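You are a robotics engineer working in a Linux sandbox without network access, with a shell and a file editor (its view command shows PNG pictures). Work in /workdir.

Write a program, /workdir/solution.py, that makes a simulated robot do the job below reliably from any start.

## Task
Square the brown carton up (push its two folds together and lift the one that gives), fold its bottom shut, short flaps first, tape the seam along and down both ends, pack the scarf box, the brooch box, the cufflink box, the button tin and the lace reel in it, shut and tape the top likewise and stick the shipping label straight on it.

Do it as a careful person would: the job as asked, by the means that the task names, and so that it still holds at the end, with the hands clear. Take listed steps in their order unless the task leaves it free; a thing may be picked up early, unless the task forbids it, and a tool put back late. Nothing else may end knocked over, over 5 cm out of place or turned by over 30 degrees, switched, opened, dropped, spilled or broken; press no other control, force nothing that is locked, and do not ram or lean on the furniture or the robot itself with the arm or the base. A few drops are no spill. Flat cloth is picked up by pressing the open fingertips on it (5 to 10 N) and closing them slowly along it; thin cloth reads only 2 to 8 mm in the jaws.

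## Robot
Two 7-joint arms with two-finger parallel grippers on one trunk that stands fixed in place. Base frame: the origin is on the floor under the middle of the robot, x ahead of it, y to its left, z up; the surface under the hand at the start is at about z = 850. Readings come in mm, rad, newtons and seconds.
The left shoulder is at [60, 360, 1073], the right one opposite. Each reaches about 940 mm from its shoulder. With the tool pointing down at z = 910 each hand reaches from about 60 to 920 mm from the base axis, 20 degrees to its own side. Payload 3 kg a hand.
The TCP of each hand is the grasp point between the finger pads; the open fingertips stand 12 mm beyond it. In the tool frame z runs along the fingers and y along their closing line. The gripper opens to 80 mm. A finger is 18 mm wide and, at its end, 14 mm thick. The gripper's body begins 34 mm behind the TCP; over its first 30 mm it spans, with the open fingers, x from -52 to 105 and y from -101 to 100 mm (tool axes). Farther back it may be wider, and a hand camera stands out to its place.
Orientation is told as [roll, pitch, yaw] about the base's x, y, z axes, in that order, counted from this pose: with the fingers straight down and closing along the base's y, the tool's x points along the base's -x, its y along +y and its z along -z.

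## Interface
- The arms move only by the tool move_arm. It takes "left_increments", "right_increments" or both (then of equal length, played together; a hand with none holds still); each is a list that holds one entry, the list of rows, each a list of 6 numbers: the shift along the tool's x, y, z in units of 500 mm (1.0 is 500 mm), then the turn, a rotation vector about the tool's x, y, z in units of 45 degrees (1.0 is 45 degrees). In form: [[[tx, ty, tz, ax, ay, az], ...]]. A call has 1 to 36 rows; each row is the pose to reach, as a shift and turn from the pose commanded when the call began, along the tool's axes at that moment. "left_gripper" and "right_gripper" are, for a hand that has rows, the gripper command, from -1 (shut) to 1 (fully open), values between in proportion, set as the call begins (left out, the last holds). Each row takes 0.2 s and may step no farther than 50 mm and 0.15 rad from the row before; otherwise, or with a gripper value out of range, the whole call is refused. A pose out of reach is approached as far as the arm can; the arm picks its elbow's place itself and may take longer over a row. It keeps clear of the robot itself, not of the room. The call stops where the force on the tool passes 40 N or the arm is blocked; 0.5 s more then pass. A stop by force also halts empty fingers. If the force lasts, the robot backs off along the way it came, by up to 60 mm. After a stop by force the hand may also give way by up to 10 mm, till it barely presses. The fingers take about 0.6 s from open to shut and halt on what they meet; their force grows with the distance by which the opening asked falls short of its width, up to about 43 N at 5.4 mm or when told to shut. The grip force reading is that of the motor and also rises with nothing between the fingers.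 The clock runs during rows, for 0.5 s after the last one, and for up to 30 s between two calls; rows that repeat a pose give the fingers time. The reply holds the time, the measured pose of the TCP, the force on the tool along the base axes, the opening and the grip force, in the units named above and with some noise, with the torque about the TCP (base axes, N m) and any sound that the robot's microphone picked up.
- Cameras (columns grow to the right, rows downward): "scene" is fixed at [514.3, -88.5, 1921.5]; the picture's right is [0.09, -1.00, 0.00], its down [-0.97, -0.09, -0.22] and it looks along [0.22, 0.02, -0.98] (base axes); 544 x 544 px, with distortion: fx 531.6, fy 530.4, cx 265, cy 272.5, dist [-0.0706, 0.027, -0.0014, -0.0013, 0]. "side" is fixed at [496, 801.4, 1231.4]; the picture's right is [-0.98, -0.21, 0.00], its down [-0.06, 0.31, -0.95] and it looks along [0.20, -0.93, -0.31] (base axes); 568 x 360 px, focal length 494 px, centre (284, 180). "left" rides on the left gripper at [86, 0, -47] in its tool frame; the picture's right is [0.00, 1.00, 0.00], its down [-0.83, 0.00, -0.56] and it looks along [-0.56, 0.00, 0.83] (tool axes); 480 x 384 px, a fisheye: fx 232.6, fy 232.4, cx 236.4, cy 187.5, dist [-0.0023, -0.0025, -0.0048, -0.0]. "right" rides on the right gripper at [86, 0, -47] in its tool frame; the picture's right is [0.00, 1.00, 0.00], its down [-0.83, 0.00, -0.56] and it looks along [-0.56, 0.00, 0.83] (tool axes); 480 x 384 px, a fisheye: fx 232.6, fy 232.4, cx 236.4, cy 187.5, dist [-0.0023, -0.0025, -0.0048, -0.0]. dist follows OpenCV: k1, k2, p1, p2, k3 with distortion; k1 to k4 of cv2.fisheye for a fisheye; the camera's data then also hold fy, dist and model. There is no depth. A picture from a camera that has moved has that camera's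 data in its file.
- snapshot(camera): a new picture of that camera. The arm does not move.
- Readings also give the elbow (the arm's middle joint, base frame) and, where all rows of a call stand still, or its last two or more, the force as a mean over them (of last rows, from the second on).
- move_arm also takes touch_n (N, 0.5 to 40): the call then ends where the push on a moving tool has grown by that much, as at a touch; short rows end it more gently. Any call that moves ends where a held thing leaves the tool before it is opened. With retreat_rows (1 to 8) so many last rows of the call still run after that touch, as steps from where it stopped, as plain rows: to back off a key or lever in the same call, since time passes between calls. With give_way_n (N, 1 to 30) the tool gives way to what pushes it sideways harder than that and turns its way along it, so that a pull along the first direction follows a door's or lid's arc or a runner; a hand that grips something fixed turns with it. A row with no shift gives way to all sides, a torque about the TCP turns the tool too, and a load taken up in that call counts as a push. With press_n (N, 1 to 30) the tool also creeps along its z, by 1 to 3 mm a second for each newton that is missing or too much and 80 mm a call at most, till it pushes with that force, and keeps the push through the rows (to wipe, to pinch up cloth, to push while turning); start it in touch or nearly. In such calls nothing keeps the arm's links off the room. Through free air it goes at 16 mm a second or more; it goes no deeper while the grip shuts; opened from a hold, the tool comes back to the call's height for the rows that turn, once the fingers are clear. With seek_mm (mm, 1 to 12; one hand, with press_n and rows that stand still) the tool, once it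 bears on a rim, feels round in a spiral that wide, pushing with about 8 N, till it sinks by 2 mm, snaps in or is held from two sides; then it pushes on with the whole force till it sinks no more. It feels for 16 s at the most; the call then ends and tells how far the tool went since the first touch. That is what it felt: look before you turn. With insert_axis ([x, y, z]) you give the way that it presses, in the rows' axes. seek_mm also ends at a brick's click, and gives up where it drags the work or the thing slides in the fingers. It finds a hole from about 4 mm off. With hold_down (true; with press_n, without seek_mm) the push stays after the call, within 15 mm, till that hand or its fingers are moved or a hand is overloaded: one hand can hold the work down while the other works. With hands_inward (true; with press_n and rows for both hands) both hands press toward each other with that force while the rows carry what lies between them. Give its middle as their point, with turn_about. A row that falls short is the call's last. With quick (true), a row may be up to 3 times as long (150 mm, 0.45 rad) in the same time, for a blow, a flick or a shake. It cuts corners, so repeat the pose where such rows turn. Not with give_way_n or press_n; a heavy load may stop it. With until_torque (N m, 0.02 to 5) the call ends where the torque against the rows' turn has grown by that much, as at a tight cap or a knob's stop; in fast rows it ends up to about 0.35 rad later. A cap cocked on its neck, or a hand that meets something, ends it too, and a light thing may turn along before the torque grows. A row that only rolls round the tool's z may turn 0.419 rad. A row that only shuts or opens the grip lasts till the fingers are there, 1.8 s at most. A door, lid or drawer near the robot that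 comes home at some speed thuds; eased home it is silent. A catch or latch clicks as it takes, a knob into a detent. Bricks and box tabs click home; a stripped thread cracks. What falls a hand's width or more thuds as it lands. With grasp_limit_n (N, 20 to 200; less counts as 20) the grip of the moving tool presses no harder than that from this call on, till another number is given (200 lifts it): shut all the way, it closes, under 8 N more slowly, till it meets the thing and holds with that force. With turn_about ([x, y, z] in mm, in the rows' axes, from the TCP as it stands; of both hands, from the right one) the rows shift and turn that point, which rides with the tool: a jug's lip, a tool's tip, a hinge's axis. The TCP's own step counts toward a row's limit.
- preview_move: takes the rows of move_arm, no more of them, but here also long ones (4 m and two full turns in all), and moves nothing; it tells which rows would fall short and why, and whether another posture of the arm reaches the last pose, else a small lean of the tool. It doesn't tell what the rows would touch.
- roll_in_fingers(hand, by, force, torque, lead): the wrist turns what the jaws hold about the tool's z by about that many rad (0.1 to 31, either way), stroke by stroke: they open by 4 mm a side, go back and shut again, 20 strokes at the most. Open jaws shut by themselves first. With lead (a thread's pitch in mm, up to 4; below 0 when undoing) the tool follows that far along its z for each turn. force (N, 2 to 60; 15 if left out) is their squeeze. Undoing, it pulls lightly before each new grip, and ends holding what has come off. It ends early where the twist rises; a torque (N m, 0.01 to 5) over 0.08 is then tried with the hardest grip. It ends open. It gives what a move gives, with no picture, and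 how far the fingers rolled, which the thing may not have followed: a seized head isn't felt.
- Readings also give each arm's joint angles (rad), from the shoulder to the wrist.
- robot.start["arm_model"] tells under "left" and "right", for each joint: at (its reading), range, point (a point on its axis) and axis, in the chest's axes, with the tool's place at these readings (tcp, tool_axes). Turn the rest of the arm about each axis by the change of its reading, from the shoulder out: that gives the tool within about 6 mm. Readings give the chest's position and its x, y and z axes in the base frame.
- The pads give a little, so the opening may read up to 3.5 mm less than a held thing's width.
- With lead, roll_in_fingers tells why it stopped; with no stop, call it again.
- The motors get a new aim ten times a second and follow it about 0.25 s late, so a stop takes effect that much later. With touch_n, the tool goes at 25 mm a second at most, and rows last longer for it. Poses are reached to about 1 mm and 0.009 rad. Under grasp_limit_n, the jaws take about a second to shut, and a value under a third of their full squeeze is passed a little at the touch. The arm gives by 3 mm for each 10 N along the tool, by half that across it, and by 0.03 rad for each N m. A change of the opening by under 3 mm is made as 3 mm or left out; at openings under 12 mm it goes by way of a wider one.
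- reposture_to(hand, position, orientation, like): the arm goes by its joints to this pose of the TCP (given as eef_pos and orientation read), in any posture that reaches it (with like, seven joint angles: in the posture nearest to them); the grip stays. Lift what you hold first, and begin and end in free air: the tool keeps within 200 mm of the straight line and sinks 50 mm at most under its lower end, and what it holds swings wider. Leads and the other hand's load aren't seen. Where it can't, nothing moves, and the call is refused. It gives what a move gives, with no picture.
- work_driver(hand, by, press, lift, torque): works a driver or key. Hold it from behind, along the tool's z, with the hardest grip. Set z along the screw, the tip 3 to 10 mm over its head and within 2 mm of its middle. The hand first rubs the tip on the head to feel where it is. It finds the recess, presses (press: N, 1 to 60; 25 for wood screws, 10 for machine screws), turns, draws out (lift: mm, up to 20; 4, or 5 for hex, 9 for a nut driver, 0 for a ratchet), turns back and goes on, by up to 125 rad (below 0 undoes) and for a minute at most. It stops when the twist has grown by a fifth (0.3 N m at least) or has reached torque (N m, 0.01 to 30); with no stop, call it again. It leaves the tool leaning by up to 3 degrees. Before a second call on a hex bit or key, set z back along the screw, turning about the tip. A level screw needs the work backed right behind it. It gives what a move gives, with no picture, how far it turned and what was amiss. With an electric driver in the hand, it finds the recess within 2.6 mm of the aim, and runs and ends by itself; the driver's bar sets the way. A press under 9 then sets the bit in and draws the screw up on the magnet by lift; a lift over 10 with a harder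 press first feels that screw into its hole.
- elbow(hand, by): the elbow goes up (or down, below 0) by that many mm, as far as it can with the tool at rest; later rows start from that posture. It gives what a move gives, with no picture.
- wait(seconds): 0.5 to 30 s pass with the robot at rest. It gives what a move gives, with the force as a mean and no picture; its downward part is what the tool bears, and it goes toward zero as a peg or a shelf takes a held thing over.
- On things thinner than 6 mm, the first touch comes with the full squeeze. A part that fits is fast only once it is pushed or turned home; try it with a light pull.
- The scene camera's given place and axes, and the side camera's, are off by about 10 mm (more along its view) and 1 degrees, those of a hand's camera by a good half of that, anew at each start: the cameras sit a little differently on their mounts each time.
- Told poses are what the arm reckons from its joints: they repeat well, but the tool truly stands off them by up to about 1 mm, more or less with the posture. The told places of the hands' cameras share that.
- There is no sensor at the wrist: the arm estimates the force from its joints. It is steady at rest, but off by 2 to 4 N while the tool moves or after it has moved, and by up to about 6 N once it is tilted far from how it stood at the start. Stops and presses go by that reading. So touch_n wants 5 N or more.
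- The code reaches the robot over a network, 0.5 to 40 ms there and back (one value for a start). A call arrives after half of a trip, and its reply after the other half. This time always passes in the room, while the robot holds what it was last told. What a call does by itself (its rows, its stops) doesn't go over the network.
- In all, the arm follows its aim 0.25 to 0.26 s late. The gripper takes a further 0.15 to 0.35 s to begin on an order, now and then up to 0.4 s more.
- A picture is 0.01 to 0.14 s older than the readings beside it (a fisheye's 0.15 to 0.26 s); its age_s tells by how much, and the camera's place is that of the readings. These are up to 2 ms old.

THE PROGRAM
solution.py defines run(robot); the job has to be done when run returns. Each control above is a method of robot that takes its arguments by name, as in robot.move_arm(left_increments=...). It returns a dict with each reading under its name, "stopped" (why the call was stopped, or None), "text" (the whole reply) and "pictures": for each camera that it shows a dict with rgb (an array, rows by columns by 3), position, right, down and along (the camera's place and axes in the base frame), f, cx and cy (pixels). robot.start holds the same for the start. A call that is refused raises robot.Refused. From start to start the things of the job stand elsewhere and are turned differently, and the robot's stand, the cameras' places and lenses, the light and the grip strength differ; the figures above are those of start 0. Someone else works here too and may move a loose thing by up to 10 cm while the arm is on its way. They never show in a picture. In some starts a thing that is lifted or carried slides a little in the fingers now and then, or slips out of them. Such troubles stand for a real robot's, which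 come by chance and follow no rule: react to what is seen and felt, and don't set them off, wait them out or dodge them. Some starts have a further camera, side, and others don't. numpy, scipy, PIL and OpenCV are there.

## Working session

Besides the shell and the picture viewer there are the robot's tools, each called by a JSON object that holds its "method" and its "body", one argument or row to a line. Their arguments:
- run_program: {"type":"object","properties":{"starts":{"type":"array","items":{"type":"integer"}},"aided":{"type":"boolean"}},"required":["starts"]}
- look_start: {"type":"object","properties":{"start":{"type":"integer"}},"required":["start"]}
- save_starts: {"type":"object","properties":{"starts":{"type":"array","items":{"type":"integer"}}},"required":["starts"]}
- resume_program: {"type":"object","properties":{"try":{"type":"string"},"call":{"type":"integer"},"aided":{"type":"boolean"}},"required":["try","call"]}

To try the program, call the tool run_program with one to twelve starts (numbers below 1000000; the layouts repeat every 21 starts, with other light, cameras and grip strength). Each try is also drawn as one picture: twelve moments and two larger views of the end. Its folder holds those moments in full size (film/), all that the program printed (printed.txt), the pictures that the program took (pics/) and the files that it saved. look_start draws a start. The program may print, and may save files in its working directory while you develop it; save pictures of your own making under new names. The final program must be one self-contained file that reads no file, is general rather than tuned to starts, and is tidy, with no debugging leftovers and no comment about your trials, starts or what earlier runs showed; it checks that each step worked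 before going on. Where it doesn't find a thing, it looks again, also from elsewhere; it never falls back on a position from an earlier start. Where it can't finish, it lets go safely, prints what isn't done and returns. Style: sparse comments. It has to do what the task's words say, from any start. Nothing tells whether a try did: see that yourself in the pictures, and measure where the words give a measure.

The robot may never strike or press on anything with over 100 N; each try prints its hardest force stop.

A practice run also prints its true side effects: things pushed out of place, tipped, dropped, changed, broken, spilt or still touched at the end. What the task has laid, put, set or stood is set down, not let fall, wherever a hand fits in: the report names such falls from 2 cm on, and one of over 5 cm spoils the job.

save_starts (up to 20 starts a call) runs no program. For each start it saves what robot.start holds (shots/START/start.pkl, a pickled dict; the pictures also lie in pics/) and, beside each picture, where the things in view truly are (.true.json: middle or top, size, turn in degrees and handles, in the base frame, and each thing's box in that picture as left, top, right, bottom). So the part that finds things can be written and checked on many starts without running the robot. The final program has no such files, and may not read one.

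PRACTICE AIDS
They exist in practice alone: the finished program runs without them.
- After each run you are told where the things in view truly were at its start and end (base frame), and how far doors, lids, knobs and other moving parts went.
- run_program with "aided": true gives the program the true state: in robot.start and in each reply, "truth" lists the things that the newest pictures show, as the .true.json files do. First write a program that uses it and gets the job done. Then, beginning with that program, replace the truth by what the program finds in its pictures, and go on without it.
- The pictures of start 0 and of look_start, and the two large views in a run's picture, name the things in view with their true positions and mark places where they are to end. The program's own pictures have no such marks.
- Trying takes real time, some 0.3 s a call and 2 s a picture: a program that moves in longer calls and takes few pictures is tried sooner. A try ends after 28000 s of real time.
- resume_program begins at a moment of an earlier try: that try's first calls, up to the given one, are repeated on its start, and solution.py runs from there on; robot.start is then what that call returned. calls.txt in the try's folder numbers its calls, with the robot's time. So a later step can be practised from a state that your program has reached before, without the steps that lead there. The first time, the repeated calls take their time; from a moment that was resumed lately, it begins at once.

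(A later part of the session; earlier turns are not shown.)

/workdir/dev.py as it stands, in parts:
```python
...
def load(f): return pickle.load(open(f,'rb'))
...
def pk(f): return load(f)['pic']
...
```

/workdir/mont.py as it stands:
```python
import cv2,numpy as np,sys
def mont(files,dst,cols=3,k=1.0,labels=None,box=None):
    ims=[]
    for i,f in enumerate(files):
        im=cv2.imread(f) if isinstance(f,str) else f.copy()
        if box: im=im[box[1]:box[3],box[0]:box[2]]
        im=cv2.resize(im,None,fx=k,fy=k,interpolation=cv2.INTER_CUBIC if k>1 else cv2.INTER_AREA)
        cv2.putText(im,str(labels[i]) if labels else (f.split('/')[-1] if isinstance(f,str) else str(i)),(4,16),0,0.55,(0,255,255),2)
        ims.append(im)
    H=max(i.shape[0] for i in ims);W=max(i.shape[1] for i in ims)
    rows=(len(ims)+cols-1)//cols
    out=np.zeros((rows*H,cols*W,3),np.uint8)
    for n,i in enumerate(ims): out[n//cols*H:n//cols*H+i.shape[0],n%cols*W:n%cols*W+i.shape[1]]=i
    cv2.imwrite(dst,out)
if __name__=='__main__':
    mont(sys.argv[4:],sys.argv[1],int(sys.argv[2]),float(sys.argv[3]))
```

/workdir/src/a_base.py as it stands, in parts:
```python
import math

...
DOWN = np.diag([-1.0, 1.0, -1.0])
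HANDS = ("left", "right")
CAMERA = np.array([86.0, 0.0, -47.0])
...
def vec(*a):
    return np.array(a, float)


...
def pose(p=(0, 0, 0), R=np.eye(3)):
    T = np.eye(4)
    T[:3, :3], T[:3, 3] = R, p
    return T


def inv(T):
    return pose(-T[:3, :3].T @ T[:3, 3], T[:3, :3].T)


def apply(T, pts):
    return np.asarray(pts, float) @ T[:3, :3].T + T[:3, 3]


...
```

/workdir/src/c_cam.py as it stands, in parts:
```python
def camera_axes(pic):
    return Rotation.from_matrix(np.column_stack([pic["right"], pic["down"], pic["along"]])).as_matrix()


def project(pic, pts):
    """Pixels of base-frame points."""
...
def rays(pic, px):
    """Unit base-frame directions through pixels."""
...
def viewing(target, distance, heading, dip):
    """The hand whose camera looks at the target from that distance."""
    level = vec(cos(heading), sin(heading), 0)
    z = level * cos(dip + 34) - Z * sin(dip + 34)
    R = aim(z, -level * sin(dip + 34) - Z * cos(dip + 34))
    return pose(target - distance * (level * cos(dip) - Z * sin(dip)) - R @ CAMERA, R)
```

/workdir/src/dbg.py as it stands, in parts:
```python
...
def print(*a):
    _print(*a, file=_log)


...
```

{"method": "run_program", "body": {
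  "starts": [1,3,4,10,15,19],
  "aided": true
}}

```text
start 1: the program ran to its end; ended at 16 s after 19 calls; force stops 0; side effects: none; picture: runs/063_start1/film.png
truly, at the start (base frame, mm): brown carton middle [735.0, -85.0, 852.0], turned -106.0 degrees; scarf box middle [646.0, 304.0, 872.0], turned 36.0 degrees; brown carton inside top [692.0, -73.0, 928.0], turned -106.0 degrees; brooch box middle [657.0, 207.0, 871.0], turned 36.0 degrees; cufflink box middle [735.0, 264.0, 873.0], turned 36.0 degrees; button tin middle [706.0, 140.0, 873.0], turned 36.0 degrees; lace reel middle [784.0, 197.0, 873.0], turned 36.0 degrees; shipping label middle [871.0, -428.0, 925.0], turned -84.0 degrees; brown carton back bottom flap middle [608.0, -204.0, 861.0], turned to 0.0 degrees (shut 90.0, open 0.0); brown carton back wall middle [693.0, -229.0, 861.0], turned to 178.0 degrees (shut 90.0, open 0.0); brown carton right bottom flap middle [602.0, -239.0, 854.0], turned to -0.0 degrees (shut 90.0, open 0.0); brown carton right wall middle [684.0, -263.0, 854.0], turned to 2.0 degrees (shut 90.0, open 0.0); brown carton front bottom flap middle [650.0, -60.0, 852.0], turned to 0.0 degrees (shut 90.0, open 0.0); brown carton back top flap middle [779.0, -254.0, 861.0], turned to 0.0 degrees (shut 90.0, open 0.0); brown carton left bottom flap middle [664.0, -28.0, 858.0], turned to 0.0 degrees (shut 90.0, open 0.0); brown carton right top flap middle [765.0, -286.0, 854.0], turned to -0.0 degrees (shut 90.0, open 0.0)
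truly, at the end (base frame, mm): brown carton middle [735.0, -85.0, 852.0], turned -106.0 degrees; scarf box middle [646.0, 304.0, 872.0], turned 36.0 degrees; brown carton inside top [692.0, -73.0, 928.0], turned -106.0 degrees; brooch box middle [657.0, 207.0, 871.0], turned 36.0 degrees; cufflink box middle [735.0, 264.0, 873.0], turned 36.0 degrees; button tin middle [706.0, 140.0, 873.0], turned 36.0 degrees; lace reel middle [784.0, 197.0, 873.0], turned 36.0 degrees; shipping label middle [871.0, -428.0, 925.0], turned -84.0 degrees; brown carton back wall middle [693.0, -229.0, 861.0], turned to 178.0 degrees (shut 90.0, open 0.0); brown carton right wall middle [684.0, -263.0, 854.0], turned to 2.0 degrees (shut 90.0, open 0.0); brown carton back top flap middle [779.0, -254.0, 861.0], turned to 0.0 degrees (shut 90.0, open 0.0); order board middle [696.0, 235.0, 854.0], turned 36.0 degrees; brown carton right top flap middle [765.0, -286.0, 854.0], turned to -0.0 degrees (shut 90.0, open 0.0); brown carton back bottom flap middle [608.0, -204.0, 861.0], turned to 0.0 degrees (shut 90.0, open 0.0); brown carton right bottom flap middle [602.0, -239.0, 854.0], turned to -0.0 degrees (shut 90.0, open 0.0); brown carton left bottom flap middle [664.0, -28.0, 858.0], turned to 0.0 degrees (shut 90.0, open 0.0)
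truly, parts that move: brown carton back bottom flap turns from 90 (shut) to 0 (open) degrees: 0 at the start, 0 to 0 on the way, 0 at the end; brown carton back wall turns from 90 (shut) to 0 (open) degrees: 178 at the start, 178 to 178 on the way, 178 at the end; brown carton right bottom flap turns from 90 (shut) to 0 (open) degrees: -0 at the start, -0 to -0 on the way, -0 at the end; brown carton right wall turns from 90 (shut) to 0 (open) degrees: 2 at the start, 2 to 2 on the way, 2 at the end; brown carton front bottom flap turns from 90 (shut) to 0 (open) degrees: 0 at the start, 0 to 0 on the way, 0 at the end; brown carton back top flap turns from 90 (shut) to 0 (open) degrees: 0 at the start, 0 to 0 on the way, 0 at the end; brown carton left bottom flap turns from 90 (shut) to 0 (open) degrees: 0 at the start, 0 to 0 on the way, 0 at the end; brown carton right top flap turns from 90 (shut) to 0 (open) degrees: -0 at the start, -0 to -0 on the way, -0 at the end

start 3: the program ran to its end; ended at 15 s after 18 calls; force stops 0; side effects: none; picture: runs/063_start3/film.png
truly, at the start (base frame, mm): brown carton middle [681.0, -115.0, 852.0], turned -95.0 degrees; scarf box middle [782.0, 151.0, 872.0], turned -132.0 degrees; brown carton inside top [637.0, -112.0, 928.0], turned -95.0 degrees; brooch box middle [751.0, 243.0, 871.0], turned -132.0 degrees; cufflink box middle [686.0, 172.0, 873.0], turned -132.0 degrees; button tin middle [689.0, 299.0, 873.0], turned -132.0 degrees; lace reel middle [625.0, 227.0, 873.0], turned -132.0 degrees; shipping label middle [938.0, -438.0, 925.0], turned -97.0 degrees; brown carton back bottom flap middle [581.0, -257.0, 861.0], turned to 0.0 degrees (shut 90.0, open 0.0); brown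 carton right bottom flap middle [582.0, -293.0, 854.0], turned to -0.0 degrees (shut 90.0, open 0.0); brown carton back wall middle [670.0, -264.0, 861.0], turned to 178.0 degrees (shut 90.0, open 0.0); brown carton right wall middle [667.0, -300.0, 854.0], turned to 2.0 degrees (shut 90.0, open 0.0); brown carton front bottom flap middle [593.0, -108.0, 852.0], turned to 0.0 degrees (shut 90.0, open 0.0); brown carton left bottom flap middle [600.0, -73.0, 858.0], turned to 0.0 degrees (shut 90.0, open 0.0); brown carton left wall middle [684.0, -80.0, 858.0], turned to 2.0 degrees (shut 90.0, open 0.0); brown carton back top flap middle [758.0, -272.0, 861.0], turned to 0.0 degrees (shut 90.0, open 0.0)
truly, at the end (base frame, mm): brown carton middle [681.0, -115.0, 852.0], turned -95.0 degrees; scarf box middle [782.0, 151.0, 872.0], turned -132.0 degrees; brown carton inside top [637.0, -112.0, 928.0], turned -95.0 degrees; brooch box middle [751.0, 243.0, 871.0], turned -132.0 degrees; cufflink box middle [686.0, 172.0, 873.0], turned -132.0 degrees; button tin middle [689.0, 299.0, 873.0], turned -132.0 degrees; lace reel middle [625.0, 227.0, 873.0], turned -132.0 degrees; shipping label middle [938.0, -438.0, 925.0], turned -97.0 degrees; brown carton back wall middle [670.0, -264.0, 861.0], turned to 178.0 degrees (shut 90.0, open 0.0); brown carton right wall middle [667.0, -300.0, 854.0], turned to 2.0 degrees (shut 90.0, open 0.0); brown carton back top flap middle [758.0, -272.0, 861.0], turned to 0.0 degrees (shut 90.0, open 0.0); order board middle [718.0, 208.0, 854.0], turned -132.0 degrees; brown carton right top flap middle [751.0, -306.0, 854.0], turned to -0.0 degrees (shut 90.0, open 0.0); brown carton back bottom flap middle [581.0, -257.0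, 861.0], turned to 0.0 degrees (shut 90.0, open 0.0); brown carton right bottom flap middle [582.0, -293.0, 854.0], turned to -0.0 degrees (shut 90.0, open 0.0); brown carton front top flap middle [770.0, -122.0, 852.0], turned to 0.0 degrees (shut 90.0, open 0.0)
truly, parts that move: brown carton back bottom flap turns from 90 (shut) to 0 (open) degrees: 0 at the start, 0 to 0 on the way, 0 at the end; brown carton right bottom flap turns from 90 (shut) to 0 (open) degrees: -0 at the start, -0 to -0 on the way, -0 at the end; brown carton back wall turns from 90 (shut) to 0 (open) degrees: 178 at the start, 178 to 178 on the way, 178 at the end; brown carton right wall turns from 90 (shut) to 0 (open) degrees: 2 at the start, 2 to 2 on the way, 2 at the end; brown carton front bottom flap turns from 90 (shut) to 0 (open) degrees: 0 at the start, 0 to 0 on the way, 0 at the end; brown carton left bottom flap turns from 90 (shut) to 0 (open) degrees: 0 at the start, 0 to 0 on the way, 0 at the end; brown carton left wall turns from 90 (shut) to 0 (open) degrees: 2 at the start, 2 to 2 on the way, 2 at the end; brown carton back top flap turns from 90 (shut) to 0 (open) degrees: 0 at the start, 0 to 0 on the way, 0 at the end

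start 4: the program ran to its end; ended at 14 s after 18 calls; force stops 0; side effects: none; picture: runs/063_start4/film.png
truly, at the start (base frame, mm): brown carton middle [692.0, -41.0, 852.0], turned -63.0 degrees; scarf box middle [742.0, 366.0, 872.0], turned -17.0 degrees; brown carton inside top [652.0, -61.0, 928.0], turned -63.0 degrees; brooch box middle [671.0, 300.0, 871.0], turned -17.0 degrees; cufflink box middle [763.0, 271.0, 873.0], turned -17.0 degrees; button tin middle [646.0, 221.0, 873.0], turned -17.0 degrees; lace reel middle [738.0, 192.0, 873.0], turned -17.0 degrees; shipping label middle [880.0, -378.0, 925.0], turned -90.0 degrees; brown carton back bottom flap middle [680.0, -215.0, 861.0], turned to 0.0 degrees (shut 90.0, open 0.0); brown carton right bottom flap middle [700.0, -244.0, 854.0], turned to -0.0 degrees (shut 90.0, open 0.0); brown carton front bottom flap middle [613.0, -81.0, 852.0], turned to 0.0 degrees (shut 90.0, open 0.0); brown carton back wall middle [760.0, -175.0, 861.0], turned to 178.0 degrees (shut 90.0, open 0.0); brown carton left bottom flap middle [601.0, -48.0, 858.0], turned to 0.0 degrees (shut 90.0, open 0.0); order board middle [717.0, 285.0, 854.0], turned -17.0 degrees; brown carton left wall middle [676.0, -10.0, 858.0], turned to 2.0 degrees (shut 90.0, open 0.0); brown carton back top flap middle [839.0, -135.0, 861.0], turned to 0.0 degrees (shut 90.0, open 0.0)
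truly, at the end (base frame, mm): brown carton middle [692.0, -41.0, 852.0], turned -63.0 degrees; scarf box middle [742.0, 366.0, 872.0], turned -17.0 degrees; brown carton inside top [652.0, -61.0, 928.0], turned -63.0 degrees; brooch box middle [671.0, 300.0, 871.0], turned -17.0 degrees; cufflink box middle [763.0, 271.0, 873.0], turned -17.0 degrees; button tin middle [646.0, 221.0, 873.0], turned -17.0 degrees; lace reel middle [738.0, 192.0, 873.0], turned -17.0 degrees; shipping label middle [880.0, -378.0, 925.0], turned -90.0 degrees; brown carton back bottom flap middle [680.0, -215.0, 861.0], turned to 0.0 degrees (shut 90.0, open 0.0); brown carton right bottom flap middle [700.0, -244.0, 854.0], turned to -0.0 degrees (shut 90.0, open 0.0); brown carton back wall middle [760.0, -175.0, 861.0], turned to 178.0 degrees (shut 90.0, open 0.0); order board middle [717.0, 285.0, 854.0], turned -17.0 degrees; brown carton left top flap middle [752.0, 29.0, 858.0], turned to 0.0 degrees (shut 90.0, open 0.0); brown carton left wall middle [676.0, -10.0, 858.0], turned to 2.0 degrees (shut 90.0, open 0.0); brown carton front top flap middle [772.0, -1.0, 852.0], turned to 0.0 degrees (shut 90.0, open 0.0); brown carton back top flap middle [839.0, -135.0, 861.0], turned to 0.0 degrees (shut 90.0, open 0.0)
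truly, parts that move: brown carton back bottom flap turns from 90 (shut) to 0 (open) degrees: 0 at the start, 0 to 0 on the way, 0 at the end; brown carton right bottom flap turns from 90 (shut) to 0 (open) degrees: -0 at the start, -0 to -0 on the way, -0 at the end; brown carton front bottom flap turns from 90 (shut) to 0 (open) degrees: 0 at the start, 0 to 0 on the way, 0 at the end; brown carton back wall turns from 90 (shut) to 0 (open) degrees: 178 at the start, 178 to 178 on the way, 178 at the end; brown carton left bottom flap turns from 90 (shut) to 0 (open) degrees: 0 at the start, 0 to 0 on the way, 0 at the end; brown carton left wall turns from 90 (shut) to 0 (open) degrees: 2 at the start, 2 to 2 on the way, 2 at the end; brown carton back top flap turns from 90 (shut) to 0 (open) degrees: 0 at the start, 0 to 0 on the way, 0 at the end; brown carton left top flap turns from 90 (shut) to 0 (open) degrees: 0 at the start, 0 to 0 on the way, 0 at the end

start 10: the program ran to its end; ended at 14 s after 17 calls; force stops 0; side effects: none; picture: runs/063_start10/film.png
truly, at the start (base frame, mm): brown carton middle [683.0, 20.0, 852.0], turned -92.0 degrees; scarf box middle [885.0, 260.0, 872.0], turned -90.0 degrees; brown carton inside top [638.0, 21.0, 928.0], turned -92.0 degrees; brooch box middle [800.0, 308.0, 871.0], turned -90.0 degrees; cufflink box middle [800.0, 212.0, 873.0], turned -90.0 degrees; button tin middle [717.0, 308.0, 873.0], turned -90.0 degrees; lace reel middle [717.0, 212.0, 873.0], turned -90.0 degrees; shipping label middle [843.0, -321.0, 925.0], turned -87.0 degrees; brown carton back bottom flap middle [589.0, -127.0, 861.0], turned to 0.0 degrees (shut 90.0, open 0.0); brown carton right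 bottom flap middle [591.0, -162.0, 854.0], turned to -0.0 degrees (shut 90.0, open 0.0); brown carton back wall middle [677.0, -130.0, 861.0], turned to 178.0 degrees (shut 90.0, open 0.0); brown carton front bottom flap middle [594.0, 23.0, 852.0], turned to 0.0 degrees (shut 90.0, open 0.0); brown carton left bottom flap middle [599.0, 58.0, 858.0], turned to 0.0 degrees (shut 90.0, open 0.0); brown carton back top flap middle [766.0, -133.0, 861.0], turned to 0.0 degrees (shut 90.0, open 0.0); brown carton left wall middle [684.0, 55.0, 858.0], turned to 2.0 degrees (shut 90.0, open 0.0); brown carton front top flap middle [771.0, 17.0, 852.0], turned to 0.0 degrees (shut 90.0, open 0.0)
truly, at the end (base frame, mm): brown carton middle [683.0, 20.0, 852.0], turned -92.0 degrees; scarf box middle [885.0, 260.0, 872.0], turned -90.0 degrees; brown carton inside top [638.0, 21.0, 928.0], turned -92.0 degrees; brooch box middle [800.0, 308.0, 871.0], turned -90.0 degrees; cufflink box middle [800.0, 212.0, 873.0], turned -90.0 degrees; button tin middle [717.0, 308.0, 873.0], turned -90.0 degrees; lace reel middle [717.0, 212.0, 873.0], turned -90.0 degrees; shipping label middle [843.0, -321.0, 925.0], turned -87.0 degrees; brown carton left wall middle [684.0, 55.0, 858.0], turned to 2.0 degrees (shut 90.0, open 0.0); brown carton left bottom flap middle [599.0, 58.0, 858.0], turned to 0.0 degrees (shut 90.0, open 0.0); brown carton back wall middle [677.0, -130.0, 861.0], turned to 178.0 degrees (shut 90.0, open 0.0); brown carton left top flap middle [769.0, 52.0, 858.0], turned to 0.0 degrees (shut 90.0, open 0.0); label feeder middle [869.0, -320.0, 887.0], turned -87.0 degrees; order board middle [800.0, 260.0, 854.0], turned -90.0 degrees; brown carton back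 top flap middle [766.0, -133.0, 861.0], turned to 0.0 degrees (shut 90.0, open 0.0); brown carton right bottom flap middle [591.0, -162.0, 854.0], turned to -0.0 degrees (shut 90.0, open 0.0)
truly, parts that move: brown carton back bottom flap turns from 90 (shut) to 0 (open) degrees: 0 at the start, 0 to 0 on the way, 0 at the end; brown carton right bottom flap turns from 90 (shut) to 0 (open) degrees: -0 at the start, -0 to -0 on the way, -0 at the end; brown carton back wall turns from 90 (shut) to 0 (open) degrees: 178 at the start, 178 to 178 on the way, 178 at the end; brown carton front bottom flap turns from 90 (shut) to 0 (open) degrees: 0 at the start, 0 to 0 on the way, 0 at the end; brown carton left bottom flap turns from 90 (shut) to 0 (open) degrees: 0 at the start, 0 to 0 on the way, 0 at the end; brown carton back top flap turns from 90 (shut) to 0 (open) degrees: 0 at the start, 0 to 0 on the way, 0 at the end; brown carton left wall turns from 90 (shut) to 0 (open) degrees: 2 at the start, 2 to 2 on the way, 2 at the end; brown carton front top flap turns from 90 (shut) to 0 (open) degrees: 0 at the start, 0 to 0 on the way, 0 at the end

start 15: the program ran to its end; ended at 15 s after 18 calls; force stops 0; side effects: none; picture: runs/063_start15/film.png
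truly, at the start (base frame, mm): brown carton middle [746.0, 73.0, 852.0], turned -109.0 degrees; scarf box middle [885.0, 310.0, 872.0], turned -90.0 degrees; brown carton inside top [704.0, 87.0, 928.0], turned -109.0 degrees; brooch box middle [800.0, 358.0, 871.0], turned -90.0 degrees; cufflink box middle [800.0, 262.0, 873.0], turned -90.0 degrees; button tin middle [717.0, 358.0, 873.0], turned -90.0 degrees; lace reel middle [717.0, 262.0, 873.0], turned -90.0 degrees; shipping label middle [894.0, -270.0, 925.0], turned -98.0 degrees; brown carton back bottom flap middle [613.0, -39.0, 861.0], turned to 0.0 degrees (shut 90.0, open 0.0); brown carton right bottom flap middle [605.0, -74.0, 854.0], turned to -0.0 degrees (shut 90.0, open 0.0); brown carton back wall middle [696.0, -69.0, 861.0], turned to 178.0 degrees (shut 90.0, open 0.0); brown carton back top flap middle [780.0, -98.0, 861.0], turned to 0.0 degrees (shut 90.0, open 0.0); brown carton front bottom flap middle [662.0, 102.0, 852.0], turned to 0.0 degrees (shut 90.0, open 0.0); brown carton left bottom flap middle [677.0, 134.0, 858.0], turned to 0.0 degrees (shut 90.0, open 0.0); brown carton left wall middle [758.0, 106.0, 858.0], turned to 2.0 degrees (shut 90.0, open 0.0); brown carton front top flap middle [830.0, 43.0, 852.0], turned to 0.0 degrees (shut 90.0, open 0.0)
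truly, at the end (base frame, mm): brown carton middle [746.0, 73.0, 852.0], turned -109.0 degrees; scarf box middle [885.0, 310.0, 872.0], turned -90.0 degrees; brown carton inside top [704.0, 87.0, 928.0], turned -109.0 degrees; brooch box middle [800.0, 358.0, 871.0], turned -90.0 degrees; cufflink box middle [800.0, 262.0, 873.0], turned -90.0 degrees; button tin middle [717.0, 358.0, 873.0], turned -90.0 degrees; lace reel middle [717.0, 262.0, 873.0], turned -90.0 degrees; shipping label middle [894.0, -270.0, 925.0], turned -98.0 degrees; brown carton left bottom flap middle [677.0, 134.0, 858.0], turned to 0.0 degrees (shut 90.0, open 0.0); brown carton front bottom flap middle [662.0, 102.0, 852.0], turned to 0.0 degrees (shut 90.0, open 0.0); brown carton left wall middle [758.0, 106.0, 858.0], turned to 2.0 degrees (shut 90.0, open 0.0); red tape gun middle [751.0, -395.0, 879.0], turned 0.0 degrees; brown carton right top flap middle [765.0, -130.0, 854.0], turned to -0.0 degrees (shut 90.0, open 0.0); brown carton right wall middle [685.0, -102.0, 854.0], turned to 2.0 degrees (shut 90.0, open 0.0); brown carton left top flap middle [838.0, 78.0, 858.0], turned to 0.0 degrees (shut 90.0, open 0.0); order board middle [800.0, 310.0, 854.0], turned -90.0 degrees
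truly, parts that move: brown carton back bottom flap turns from 90 (shut) to 0 (open) degrees: 0 at the start, 0 to 0 on the way, 0 at the end; brown carton right bottom flap turns from 90 (shut) to 0 (open) degrees: -0 at the start, -0 to -0 on the way, -0 at the end; brown carton back wall turns from 90 (shut) to 0 (open) degrees: 178 at the start, 178 to 178 on the way, 178 at the end; brown carton back top flap turns from 90 (shut) to 0 (open) degrees: 0 at the start, 0 to 0 on the way, 0 at the end; brown carton front bottom flap turns from 90 (shut) to 0 (open) degrees: 0 at the start, 0 to 0 on the way, 0 at the end; brown carton left bottom flap turns from 90 (shut) to 0 (open) degrees: 0 at the start, 0 to 0 on the way, 0 at the end; brown carton left wall turns from 90 (shut) to 0 (open) degrees: 2 at the start, 2 to 2 on the way, 2 at the end; brown carton front top flap turns from 90 (shut) to 0 (open) degrees: 0 at the start, 0 to 0 on the way, 0 at the end

start 19: the program ran to its end; ended at 16 s after 17 calls; force stops 0; side effects: none; picture: runs/063_start19/film.png
truly, at the start (base frame, mm): scarf box middle [691.0, 403.0, 872.0], turned 21.0 degrees; brown carton inside top [653.0, 33.0, 928.0], turned -93.0 degrees; brooch box middle [677.0, 307.0, 871.0], turned 21.0 degrees; cufflink box middle [767.0, 341.0, 873.0], turned 21.0 degrees; button tin middle [707.0, 229.0, 873.0], turned 21.0 degrees; lace reel middle [797.0, 264.0, 873.0], turned 21.0 degrees; shipping label middle [852.0, -272.0, 925.0], turned -89.0 degrees; brown carton back bottom flap middle [600.0, -114.0, 861.0], turned to 0.0 degrees (shut 90.0, open 0.0); brown carton right bottom flap middle [602.0, -149.0, 854.0], turned to -0.0 degrees (shut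 90.0, open 0.0); brown carton back wall middle [689.0, -119.0, 861.0], turned to 178.0 degrees (shut 90.0, open 0.0); brown carton right wall middle [687.0, -154.0, 854.0], turned to 2.0 degrees (shut 90.0, open 0.0); brown carton front bottom flap middle [609.0, 36.0, 852.0], turned to 0.0 degrees (shut 90.0, open 0.0); brown carton left bottom flap middle [615.0, 71.0, 858.0], turned to 0.0 degrees (shut 90.0, open 0.0); brown carton left wall middle [700.0, 66.0, 858.0], turned to 2.0 degrees (shut 90.0, open 0.0); brown carton back top flap middle [778.0, -124.0, 861.0], turned to 0.0 degrees (shut 90.0, open 0.0); brown carton right top flap middle [772.0, -159.0, 854.0], turned to -0.0 degrees (shut 90.0, open 0.0)
truly, at the end (base frame, mm): scarf box middle [691.0, 403.0, 872.0], turned 21.0 degrees; brown carton inside top [653.0, 33.0, 928.0], turned -93.0 degrees; brooch box middle [677.0, 307.0, 871.0], turned 21.0 degrees; cufflink box middle [767.0, 341.0, 873.0], turned 21.0 degrees; button tin middle [707.0, 229.0, 873.0], turned 21.0 degrees; lace reel middle [797.0, 264.0, 873.0], turned 21.0 degrees; shipping label middle [852.0, -272.0, 925.0], turned -89.0 degrees; brown carton left wall middle [700.0, 66.0, 858.0], turned to 2.0 degrees (shut 90.0, open 0.0); red tape gun middle [751.0, -395.0, 879.0], turned 0.0 degrees; brown carton left bottom flap middle [615.0, 71.0, 858.0], turned to 0.0 degrees (shut 90.0, open 0.0); brown carton right wall middle [687.0, -154.0, 854.0], turned to 2.0 degrees (shut 90.0, open 0.0); brown carton right top flap middle [772.0, -159.0, 854.0], turned to -0.0 degrees (shut 90.0, open 0.0); brown carton left top flap middle [785.0, 61.0, 858.0], turned to 0.0 degrees (shut 90.0, open 0.0); brown carton back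 wall middle [689.0, -119.0, 861.0], turned to 178.0 degrees (shut 90.0, open 0.0); label feeder middle [878.0, -271.0, 887.0], turned -89.0 degrees; brown carton right bottom flap middle [602.0, -149.0, 854.0], turned to -0.0 degrees (shut 90.0, open 0.0)
truly, parts that move: brown carton back bottom flap turns from 90 (shut) to 0 (open) degrees: 0 at the start, 0 to 0 on the way, 0 at the end; brown carton right bottom flap turns from 90 (shut) to 0 (open) degrees: -0 at the start, -0 to -0 on the way, -0 at the end; brown carton back wall turns from 90 (shut) to 0 (open) degrees: 178 at the start, 178 to 178 on the way, 178 at the end; brown carton right wall turns from 90 (shut) to 0 (open) degrees: 2 at the start, 2 to 2 on the way, 2 at the end; brown carton front bottom flap turns from 90 (shut) to 0 (open) degrees: 0 at the start, 0 to 0 on the way, 0 at the end; brown carton left bottom flap turns from 90 (shut) to 0 (open) degrees: 0 at the start, 0 to 0 on the way, 0 at the end; brown carton left wall turns from 90 (shut) to 0 (open) degrees: 2 at the start, 2 to 2 on the way, 2 at the end; brown carton back top flap turns from 90 (shut) to 0 (open) degrees: 0 at the start, 0 to 0 on the way, 0 at the end
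```

```bash
cd /workdir && d=$(ls -d runs/*start10/ | tail -1); ls -d runs/06[3-9]*; cut -c1-150 $d/log.txt | head -4; python mont.py v/a.png 4 0.8 $d/p0[1-8]*.png
```

```text
runs/063_start1
runs/063_start10
runs/063_start15
runs/063_start19
runs/063_start3
runs/063_start4
[(380, 0, 66)] t=4.9 | l [ 643  170 1136] e1.1/0.00 F[-0.5  0.4  0.5] w79.9 | r [ 652 -270 1136] e0.6/0.01 F[ 0.1 -1.8  0.5] w79.9
[ 0.   0.3  0.3  1.5 -0.   1.5  0.4] [ 0.   0.2  0.1  1.6 -0.   1.5  0.2]
[(340, -50, 56)] t=7.3 | l [ 654  250 1085] e0.8/0.00 F[-0.4  1.3  0.2] w79.9 | r [ 664 -190 1086] e0.8/0.01 F[-1.5 -1.  -0.1] w79.9
[-0.1  0.2  0.4  1.8 -0.1  1.2 -0.6] [ 0.2  0.2  0.1  1.7 -0.   1.2  1.2]
```

View /workdir/v/a.png

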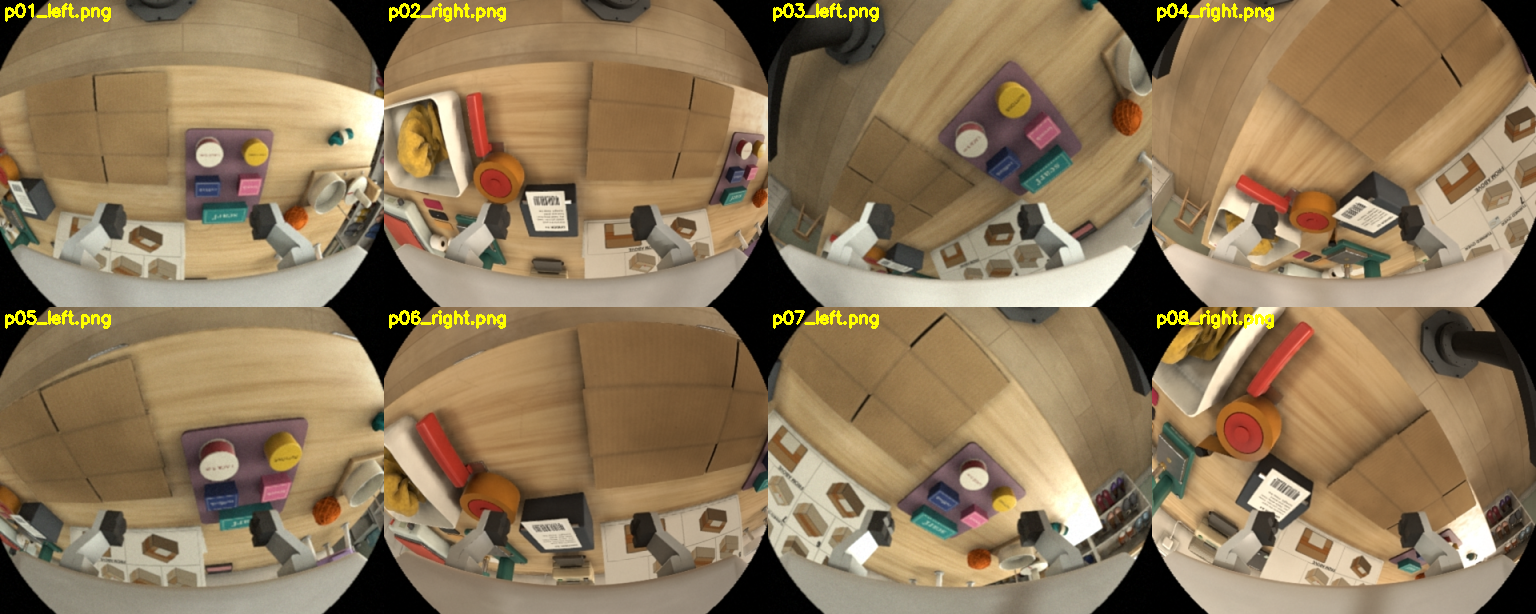

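```bash
cd /workdir && cat > src/d_cal.py <<'EOF'


def clear_view(px):
    """Which pixels of a hand camera show neither its own gripper nor the rim of the lens."""
    u, v = px[..., 0] - 238, px[..., 1]
    return (np.hypot(u, v - 190) < 236) & (v > 2) & (v < 318) & ((v < 246) | (np.abs(u) > 165))


def mounted(pic, mount):
    """The picture with its camera's place corrected by a shift (mm) and a turn (degrees) in its own axes."""
    R = camera_axes(pic)
    right, down, along = (R @ cv2.Rodrigues(np.radians(mount[3:]))[0]).T
    return {**pic, "position": pic["position"] + R @ mount[:3], "right": right, "down": down, "along": along}


def calibrate(pics):
    """Finds how a hand camera sits on its mount, from features that it sees in several pictures."""
    sift, found = cv2.SIFT_create(1500, contrastThreshold=0.012), []
    for pic in pics:
        keys, marks = sift.detectAndCompute(cv2.cvtColor(pic["rgb"], cv2.COLOR_RGB2GRAY), None)
        px = np.array([k.pt for k in keys]) - 0.25
        use = clear_view(px) | ((np.abs(px[:, 0] - 238) < 60) & (px[:, 1] < 325))
        marks = np.sqrt(marks[use] / marks[use].sum(1, keepdims=True))
        found.append((rays(pic, px[use]) @ camera_axes(pic), marks))

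    def skew(mount, i, j, a, b):
        """How far, in pixels, two rays pass each other."""
        p, q = mounted(pics[i], mount), mounted(pics[j], mount)
        a, b, base = a @ camera_axes(p).T, b @ camera_axes(q).T, q["position"] - p["position"]
        n, m = np.cross(base, a), np.cross(base, b)
        return p["f"] * (n * b).sum(-1) / np.sqrt((n * n).sum(-1) + (m * m).sum(-1))

    mount = np.zeros(6)
    for gate, scale in ((22, 3), (4, 0.6)):
        pairs = []
        for i, j in itertools.combinations(range(len(pics)), 2):
            (a, marks), (b, others) = found[i], found[j]
            distance = np.sqrt(np.maximum(2 - 2 * marks @ others.T, 0))
            distance[np.abs(skew(mount, i, j, a[:, None], b[None])) > gate] = 1
            best = distance.argmin(1)
            first, second = np.partition(distance, 1, axis=1)[:, :2].T
            good = (first < 0.42) & (first < 0.8 * second) & (distance.argmin(0)[best] == np.arange(len(a)))
            pairs.append((i, j, a[good], b[best[good]]))
        fit = least_squares(lambda m: np.concatenate([skew(m, *pair) for pair in pairs] + [m / np.repeat((20, 2), 3)]),
                            mount, loss="cauchy", f_scale=scale)
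        mount = fit.x
    return mount, int((np.abs(fit.fun) < 1).sum())
EOF
sed -i 's/^import math$/import itertools\nimport math/' src/a_base.py
cat > t10.py <<'EOF'
exec(open('dev.py').read())
import time
M={}
for d in sorted(glob.glob('runs/063_*')):
    for h in HANDS:
        pics=[pk(f) for f in sorted(glob.glob(f'{d}/p*_{h}.pkl'))]
        t=time.time(); m,n=calibrate(pics); t=time.time()-t; M[d,h]=m
        subs=np.array([calibrate(pics[:k]+pics[k+1:])[0] for k in range(5)])
        print(d[-7:],h,m,n,'max dev',np.abs(subs-m).max(0),round(t,1))
pickle.dump(M,open('mounts.pkl','wb'))
EOF
python t10.py
```

```text
_start1 left [  0.37   1.04 -12.97  -0.08  -0.22  -0.19] 655 max dev [0.96 0.75 2.74 0.06 0.17 0.32] 1.0
_start1 right [-0.37 -4.68 12.43  0.28 -0.54  0.47] 417 max dev [2.19 3.24 7.86 0.19 0.36 0.5 ] 1.0
start10 left [ 1.51 -1.87 -8.07 -0.45  0.16 -0.02] 542 max dev [1.16 2.57 7.41 0.22 0.16 0.71] 1.0
start10 right [  2.86  -2.85 -13.3   -0.36  -0.1    0.08] 465 max dev [1.09 0.81 5.91 0.08 0.17 0.24] 0.8
start15 left [ 4.12  1.69  2.53 -0.6   0.04  0.21] 539 max dev [1.97 2.27 8.22 0.21 0.34 0.61] 0.8
start15 right [-2.87  4.2  -0.03  0.17  0.72 -0.1 ] 446 max dev [1.46 1.44 3.15 0.29 0.24 0.37] 0.9
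start19 left [  1.1    6.72 -12.93  -0.27   0.2   -0.25] 473 max dev [0.47 1.09 1.78 0.07 0.11 0.19] 0.6
start19 right [ 5.71 -2.34  7.68  0.43  0.63 -0.03] 229 max dev [ 3.96  1.3  11.36  0.2   0.7   1.03] 0.6
_start3 left [-0.15 -6.04 16.01 -0.37  0.38  0.01] 494 max dev [0.72 1.06 1.55 0.08 0.11 0.55] 1.1
_start3 right [ 1.48  0.02  3.72 -0.14  1.03 -0.44] 383 max dev [0.88 4.05 2.69 0.34 0.08 0.13] 0.7
_start4 left [-4.4  -3.82  2.71  0.38 -0.23 -0.06] 603 max dev [1.41 3.24 4.6  0.11 0.2  0.34] 0.8
_start4 right [-0.45 -6.27 -5.74 -0.01 -0.21 -0.11] 387 max dev [2.73 1.91 5.36 0.14 0.42 0.4 ] 1.1
```

```bash
cd /workdir && cat > t11.py <<'EOF'
exec(open('dev.py').read())
rng=np.random.default_rng(0)
base=pk('runs/063_start10/p01_left.pkl')
CAM=np.column_stack([[0,1,0],[-0.83,0,-0.56],[-0.56,0,0.83]]); CAM=Rotation.from_matrix(CAM).as_matrix()
def mk(T):
    R=T[:3,:3]@CAM; return {**base,"position":apply(T,CAMERA),"right":R[:,0],"down":R[:,1],"along":R[:,2]}
P=np.vstack([np.c_[rng.uniform(560,900,60),rng.uniform(-200,420,60),rng.uniform(850,890,60)],np.c_[rng.uniform(930,1000,80),rng.uniform(-250,150,80),rng.uniform(860,1000,80)],np.c_[rng.uniform(-200,500,15),rng.uniform(-600,600,15),np.zeros(15)]])
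def trial(poses):
    out=[]
    for k in range(25):
        pics=[mk(T) for T in poses]; tr=[mk(T@pose(rng.normal(0,.35,3),Rotation.from_rotvec(rng.normal(0,.0006,3)).as_matrix())) for T in poses]
        obs=[]
        for p in tr:
            px=project(p,P); ok=(clear_view(px)|((abs(px[:,0]-238)<60)&(px[:,1]<325)&(px[:,1]>0)))&((P-p['position'])@p['along']>50)
            obs.append((rays(p,np.clip(px,0,480)+rng.normal(0,.35,px.shape))@camera_axes(p),ok))
        pairs=[]
        for i,j in itertools.combinations(range(len(poses)),2):
            a=P-pics[i]['position'];b=P-pics[j]['position'];ang=np.degrees(np.arccos((a*b).sum(1)/np.linalg.norm(a,axis=1)/np.linalg.norm(b,axis=1)))
            ok=obs[i][1]&obs[j][1]&(rng.uniform(size=len(P))<0.8*np.exp(-(ang/30)**2)); pairs.append((i,j,obs[i][0][ok],obs[j][0][ok]))
        def skew(mount, i, j, a, b):
            p, q = mounted(pics[i], mount), mounted(pics[j], mount)
            a, b, base = a @ camera_axes(p).T, b @ camera_axes(q).T, q["position"] - p["position"]
            n, m = np.cross(base, a), np.cross(base, b)
            return p["f"] * (n * b).sum(-1) / np.sqrt((n * n).sum(-1) + (m * m).sum(-1))
        out.append(least_squares(lambda m:np.concatenate([skew(m,*p) for p in pairs]),np.zeros(6)).x)
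    return np.sqrt((np.array(out)**2).mean(0)),sum(len(p[2]) for p in pairs)
def at(x,y,z,h,d): return viewing(vec(x,170+y,z),0,h,d)
print(trial([viewing(vec(720,170,850),*v) for v in ((380,0,66),(340,-50,56),(270,-10,50),(340,45,58),(300,5,68))]))
print(trial([at(*v) for v in ((560,0,1200,0,66),(600,110,1100,0,60),(600,-110,1100,0,60),(600,0,1100,-55,56),(620,30,1160,50,56),(660,0,1080,0,35))]))
print(trial([at(*v) for v in ((560,0,1200,0,66),(620,100,1080,35,60),(620,-100,1080,-35,60),(600,100,1170,-45,56),(600,-100,1170,45,56),(680,0,1130,0,35))]))
print(trial([at(*v) for v in ((560,0,1200,0,66),(620,100,1080,35,60),(620,-100,1080,-35,60),(600,100,1170,-45,56),(600,-100,1170,45,56),(680,0,1200,0,30),(600,0,1060,0,72))]))
EOF
python t11.py
```

```text
(array([1.56, 1.52, 1.69, 0.13, 0.25, 0.38]), 281)
(array([0.56, 1.06, 1.21, 0.1 , 0.09, 0.1 ]), 482)
(array([0.59, 0.98, 1.03, 0.07, 0.07, 0.08]), 447)
(array([0.48, 0.43, 0.78, 0.07, 0.06, 0.06]), 576)
```

```bash
cd /workdir && cat > t8.py <<'EOF'
exec(open('dev.py').read())
ims=[]
for d in sorted(glob.glob('runs/063_*'))[:3]:
    for h in HANDS:
        I=np.mean([pk(f)['rgb'] for f in sorted(glob.glob(f'{d}/p*_{h}.pkl'))],0).astype(np.uint8)
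        ims.append(I[225:384,60:420,::-1])
mont(ims,'v/a.png',2,1.7)
EOF
python t8.py
```

```text
(no output)
```

View /workdir/v/a.png

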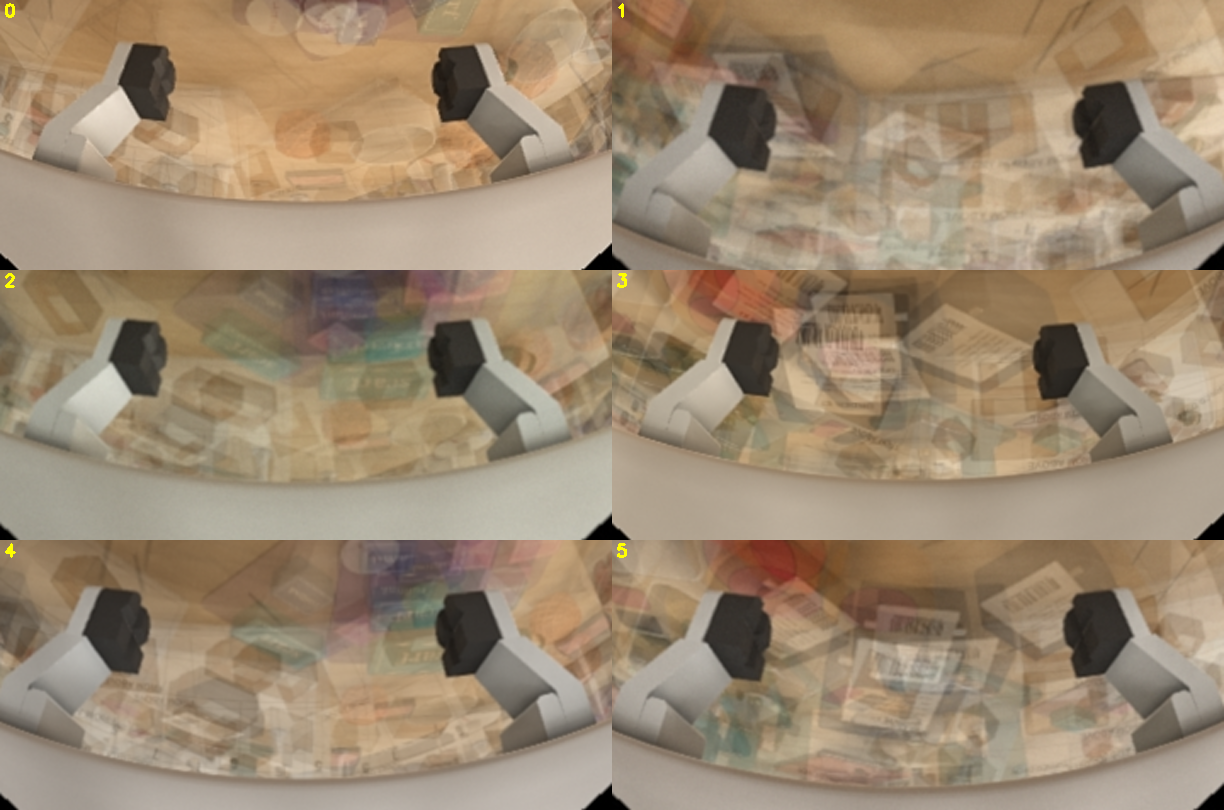

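```bash
cd /workdir && python - <<'EOF'
s=open('src/d_cal.py').read()
s=s.replace('''def calibrate(pics):
    """Finds how a hand camera sits on its mount, from features that it sees in several pictures."""
''','''def find_pads(pics):
    """Pixels of the two open finger pads: what stays black in all pictures."""
    bright = cv2.GaussianBlur(np.max([pic["rgb"].max(2) for pic in pics], 0), (0, 0), 0.7).astype(float)
    pads = []
    for left in (85, 245):
        part = bright[205:335, left:left + 150]
        dark = np.percentile(part, 1.5)
        _, _, stats, middles = cv2.connectedComponentsWithStats((part < 0.6 * dark + 0.4 * np.median(part)).astype(np.uint8))
        pads.append(middles[1 + stats[1:, 4].argmax()] + (left, 205))
    return np.array(pads)


def calibrate(pics, hand):
    """Finds how a hand camera sits on its mount, from features that it sees in several pictures and from the pads.

    The hand's pose is that of the last picture."""
    pads, seen = apply(hand, PADS), find_pads(pics)
''')
s=s.replace('''        fit = least_squares(lambda m: np.concatenate([skew(m, *pair) for pair in pairs] + [m / np.repeat((20, 2), 3)]),
                            mount, loss="cauchy", f_scale=scale)
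''','''        fit = least_squares(errors, mount, loss="cauchy", f_scale=scale)
''').replace('''    mount = np.zeros(6)
''','''    def errors(mount):
        off = (project(mounted(pics[-1], mount), pads) - seen).ravel()
        return np.concatenate([skew(mount, *pair) for pair in pairs] + [np.tile(off / 3, 30), mount / np.repeat((20, 2), 3)])

    mount = np.zeros(6)
''').replace("def clear_view",'PADS = np.array([(0, -45, 2), (0, 45, 2)])\n\n\ndef clear_view')
open('src/d_cal.py','w').write(s)
EOF
cat > t10.py <<'EOF'
exec(open('dev.py').read())
D=[]
def handpose(st,h): return pose(st[h+"_eef_pos"],Rotation.from_euler("xyz",st[h+"_orientation"]).as_matrix()@DOWN)
for d in sorted(glob.glob('runs/063_*')):
    for h in HANDS:
        fs=sorted(glob.glob(f'{d}/p*_{h}.pkl')); pics=[pk(f) for f in fs]
        D.append((d,h,pics,handpose(load(fs[-1])['state'],h),find_pads(pics)))
M=pickle.load(open('mounts.pkl','rb'))
for d,h,pics,T,px in D:
    p=mounted(pics[-1],M[d,h]); r=rays(p,px)@T[:3,:3]; c=apply(inv(T),p['position'])
    print(d[-7:],h,px.ravel().round(),round(pics[0]['f']),(c+r*(-c[0]/r[:,:1])).ravel()[[1,2,4,5]].round(1))
EOF
python t10.py
```

```text
_start1 left [147. 272. 330. 273.] 233 [-44.7   3.3  45.6   2.8]
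_start1 right [137. 299. 350. 297.] 233 [-42.    7.6  44.8   6.9]
start10 left [141. 275. 327. 276.] 233 [-45.3   5.1  44.7   5.1]
start10 right [142. 276. 323. 278.] 233 [-44.9   4.2  44.5   3.7]
start15 left [129. 277. 334. 279.] 233 [-43.4   4.9  45.7   4.2]
start15 right [135. 281. 344. 279.] 233 [-45.4   1.   45.    1.4]
start19 left [143. 259. 327. 261.] 233 [-44.8   3.8  45.3   3.6]
start19 right [115. 294. 329. 296.] 233 [-44.8   4.   44.1   4.4]
_start3 left [122. 313. 354. 313.] 233 [-45.1   2.5  45.6   1.6]
_start3 right [119. 285. 337. 287.] 233 [-47.6   3.2  45.8   3.1]
_start4 left [145. 295. 347. 293.] 233 [-44.8   4.1  44.    3.9]
_start4 right [141. 289. 331. 291.] 233 [-46.4   3.7  43.2   3.4]
```

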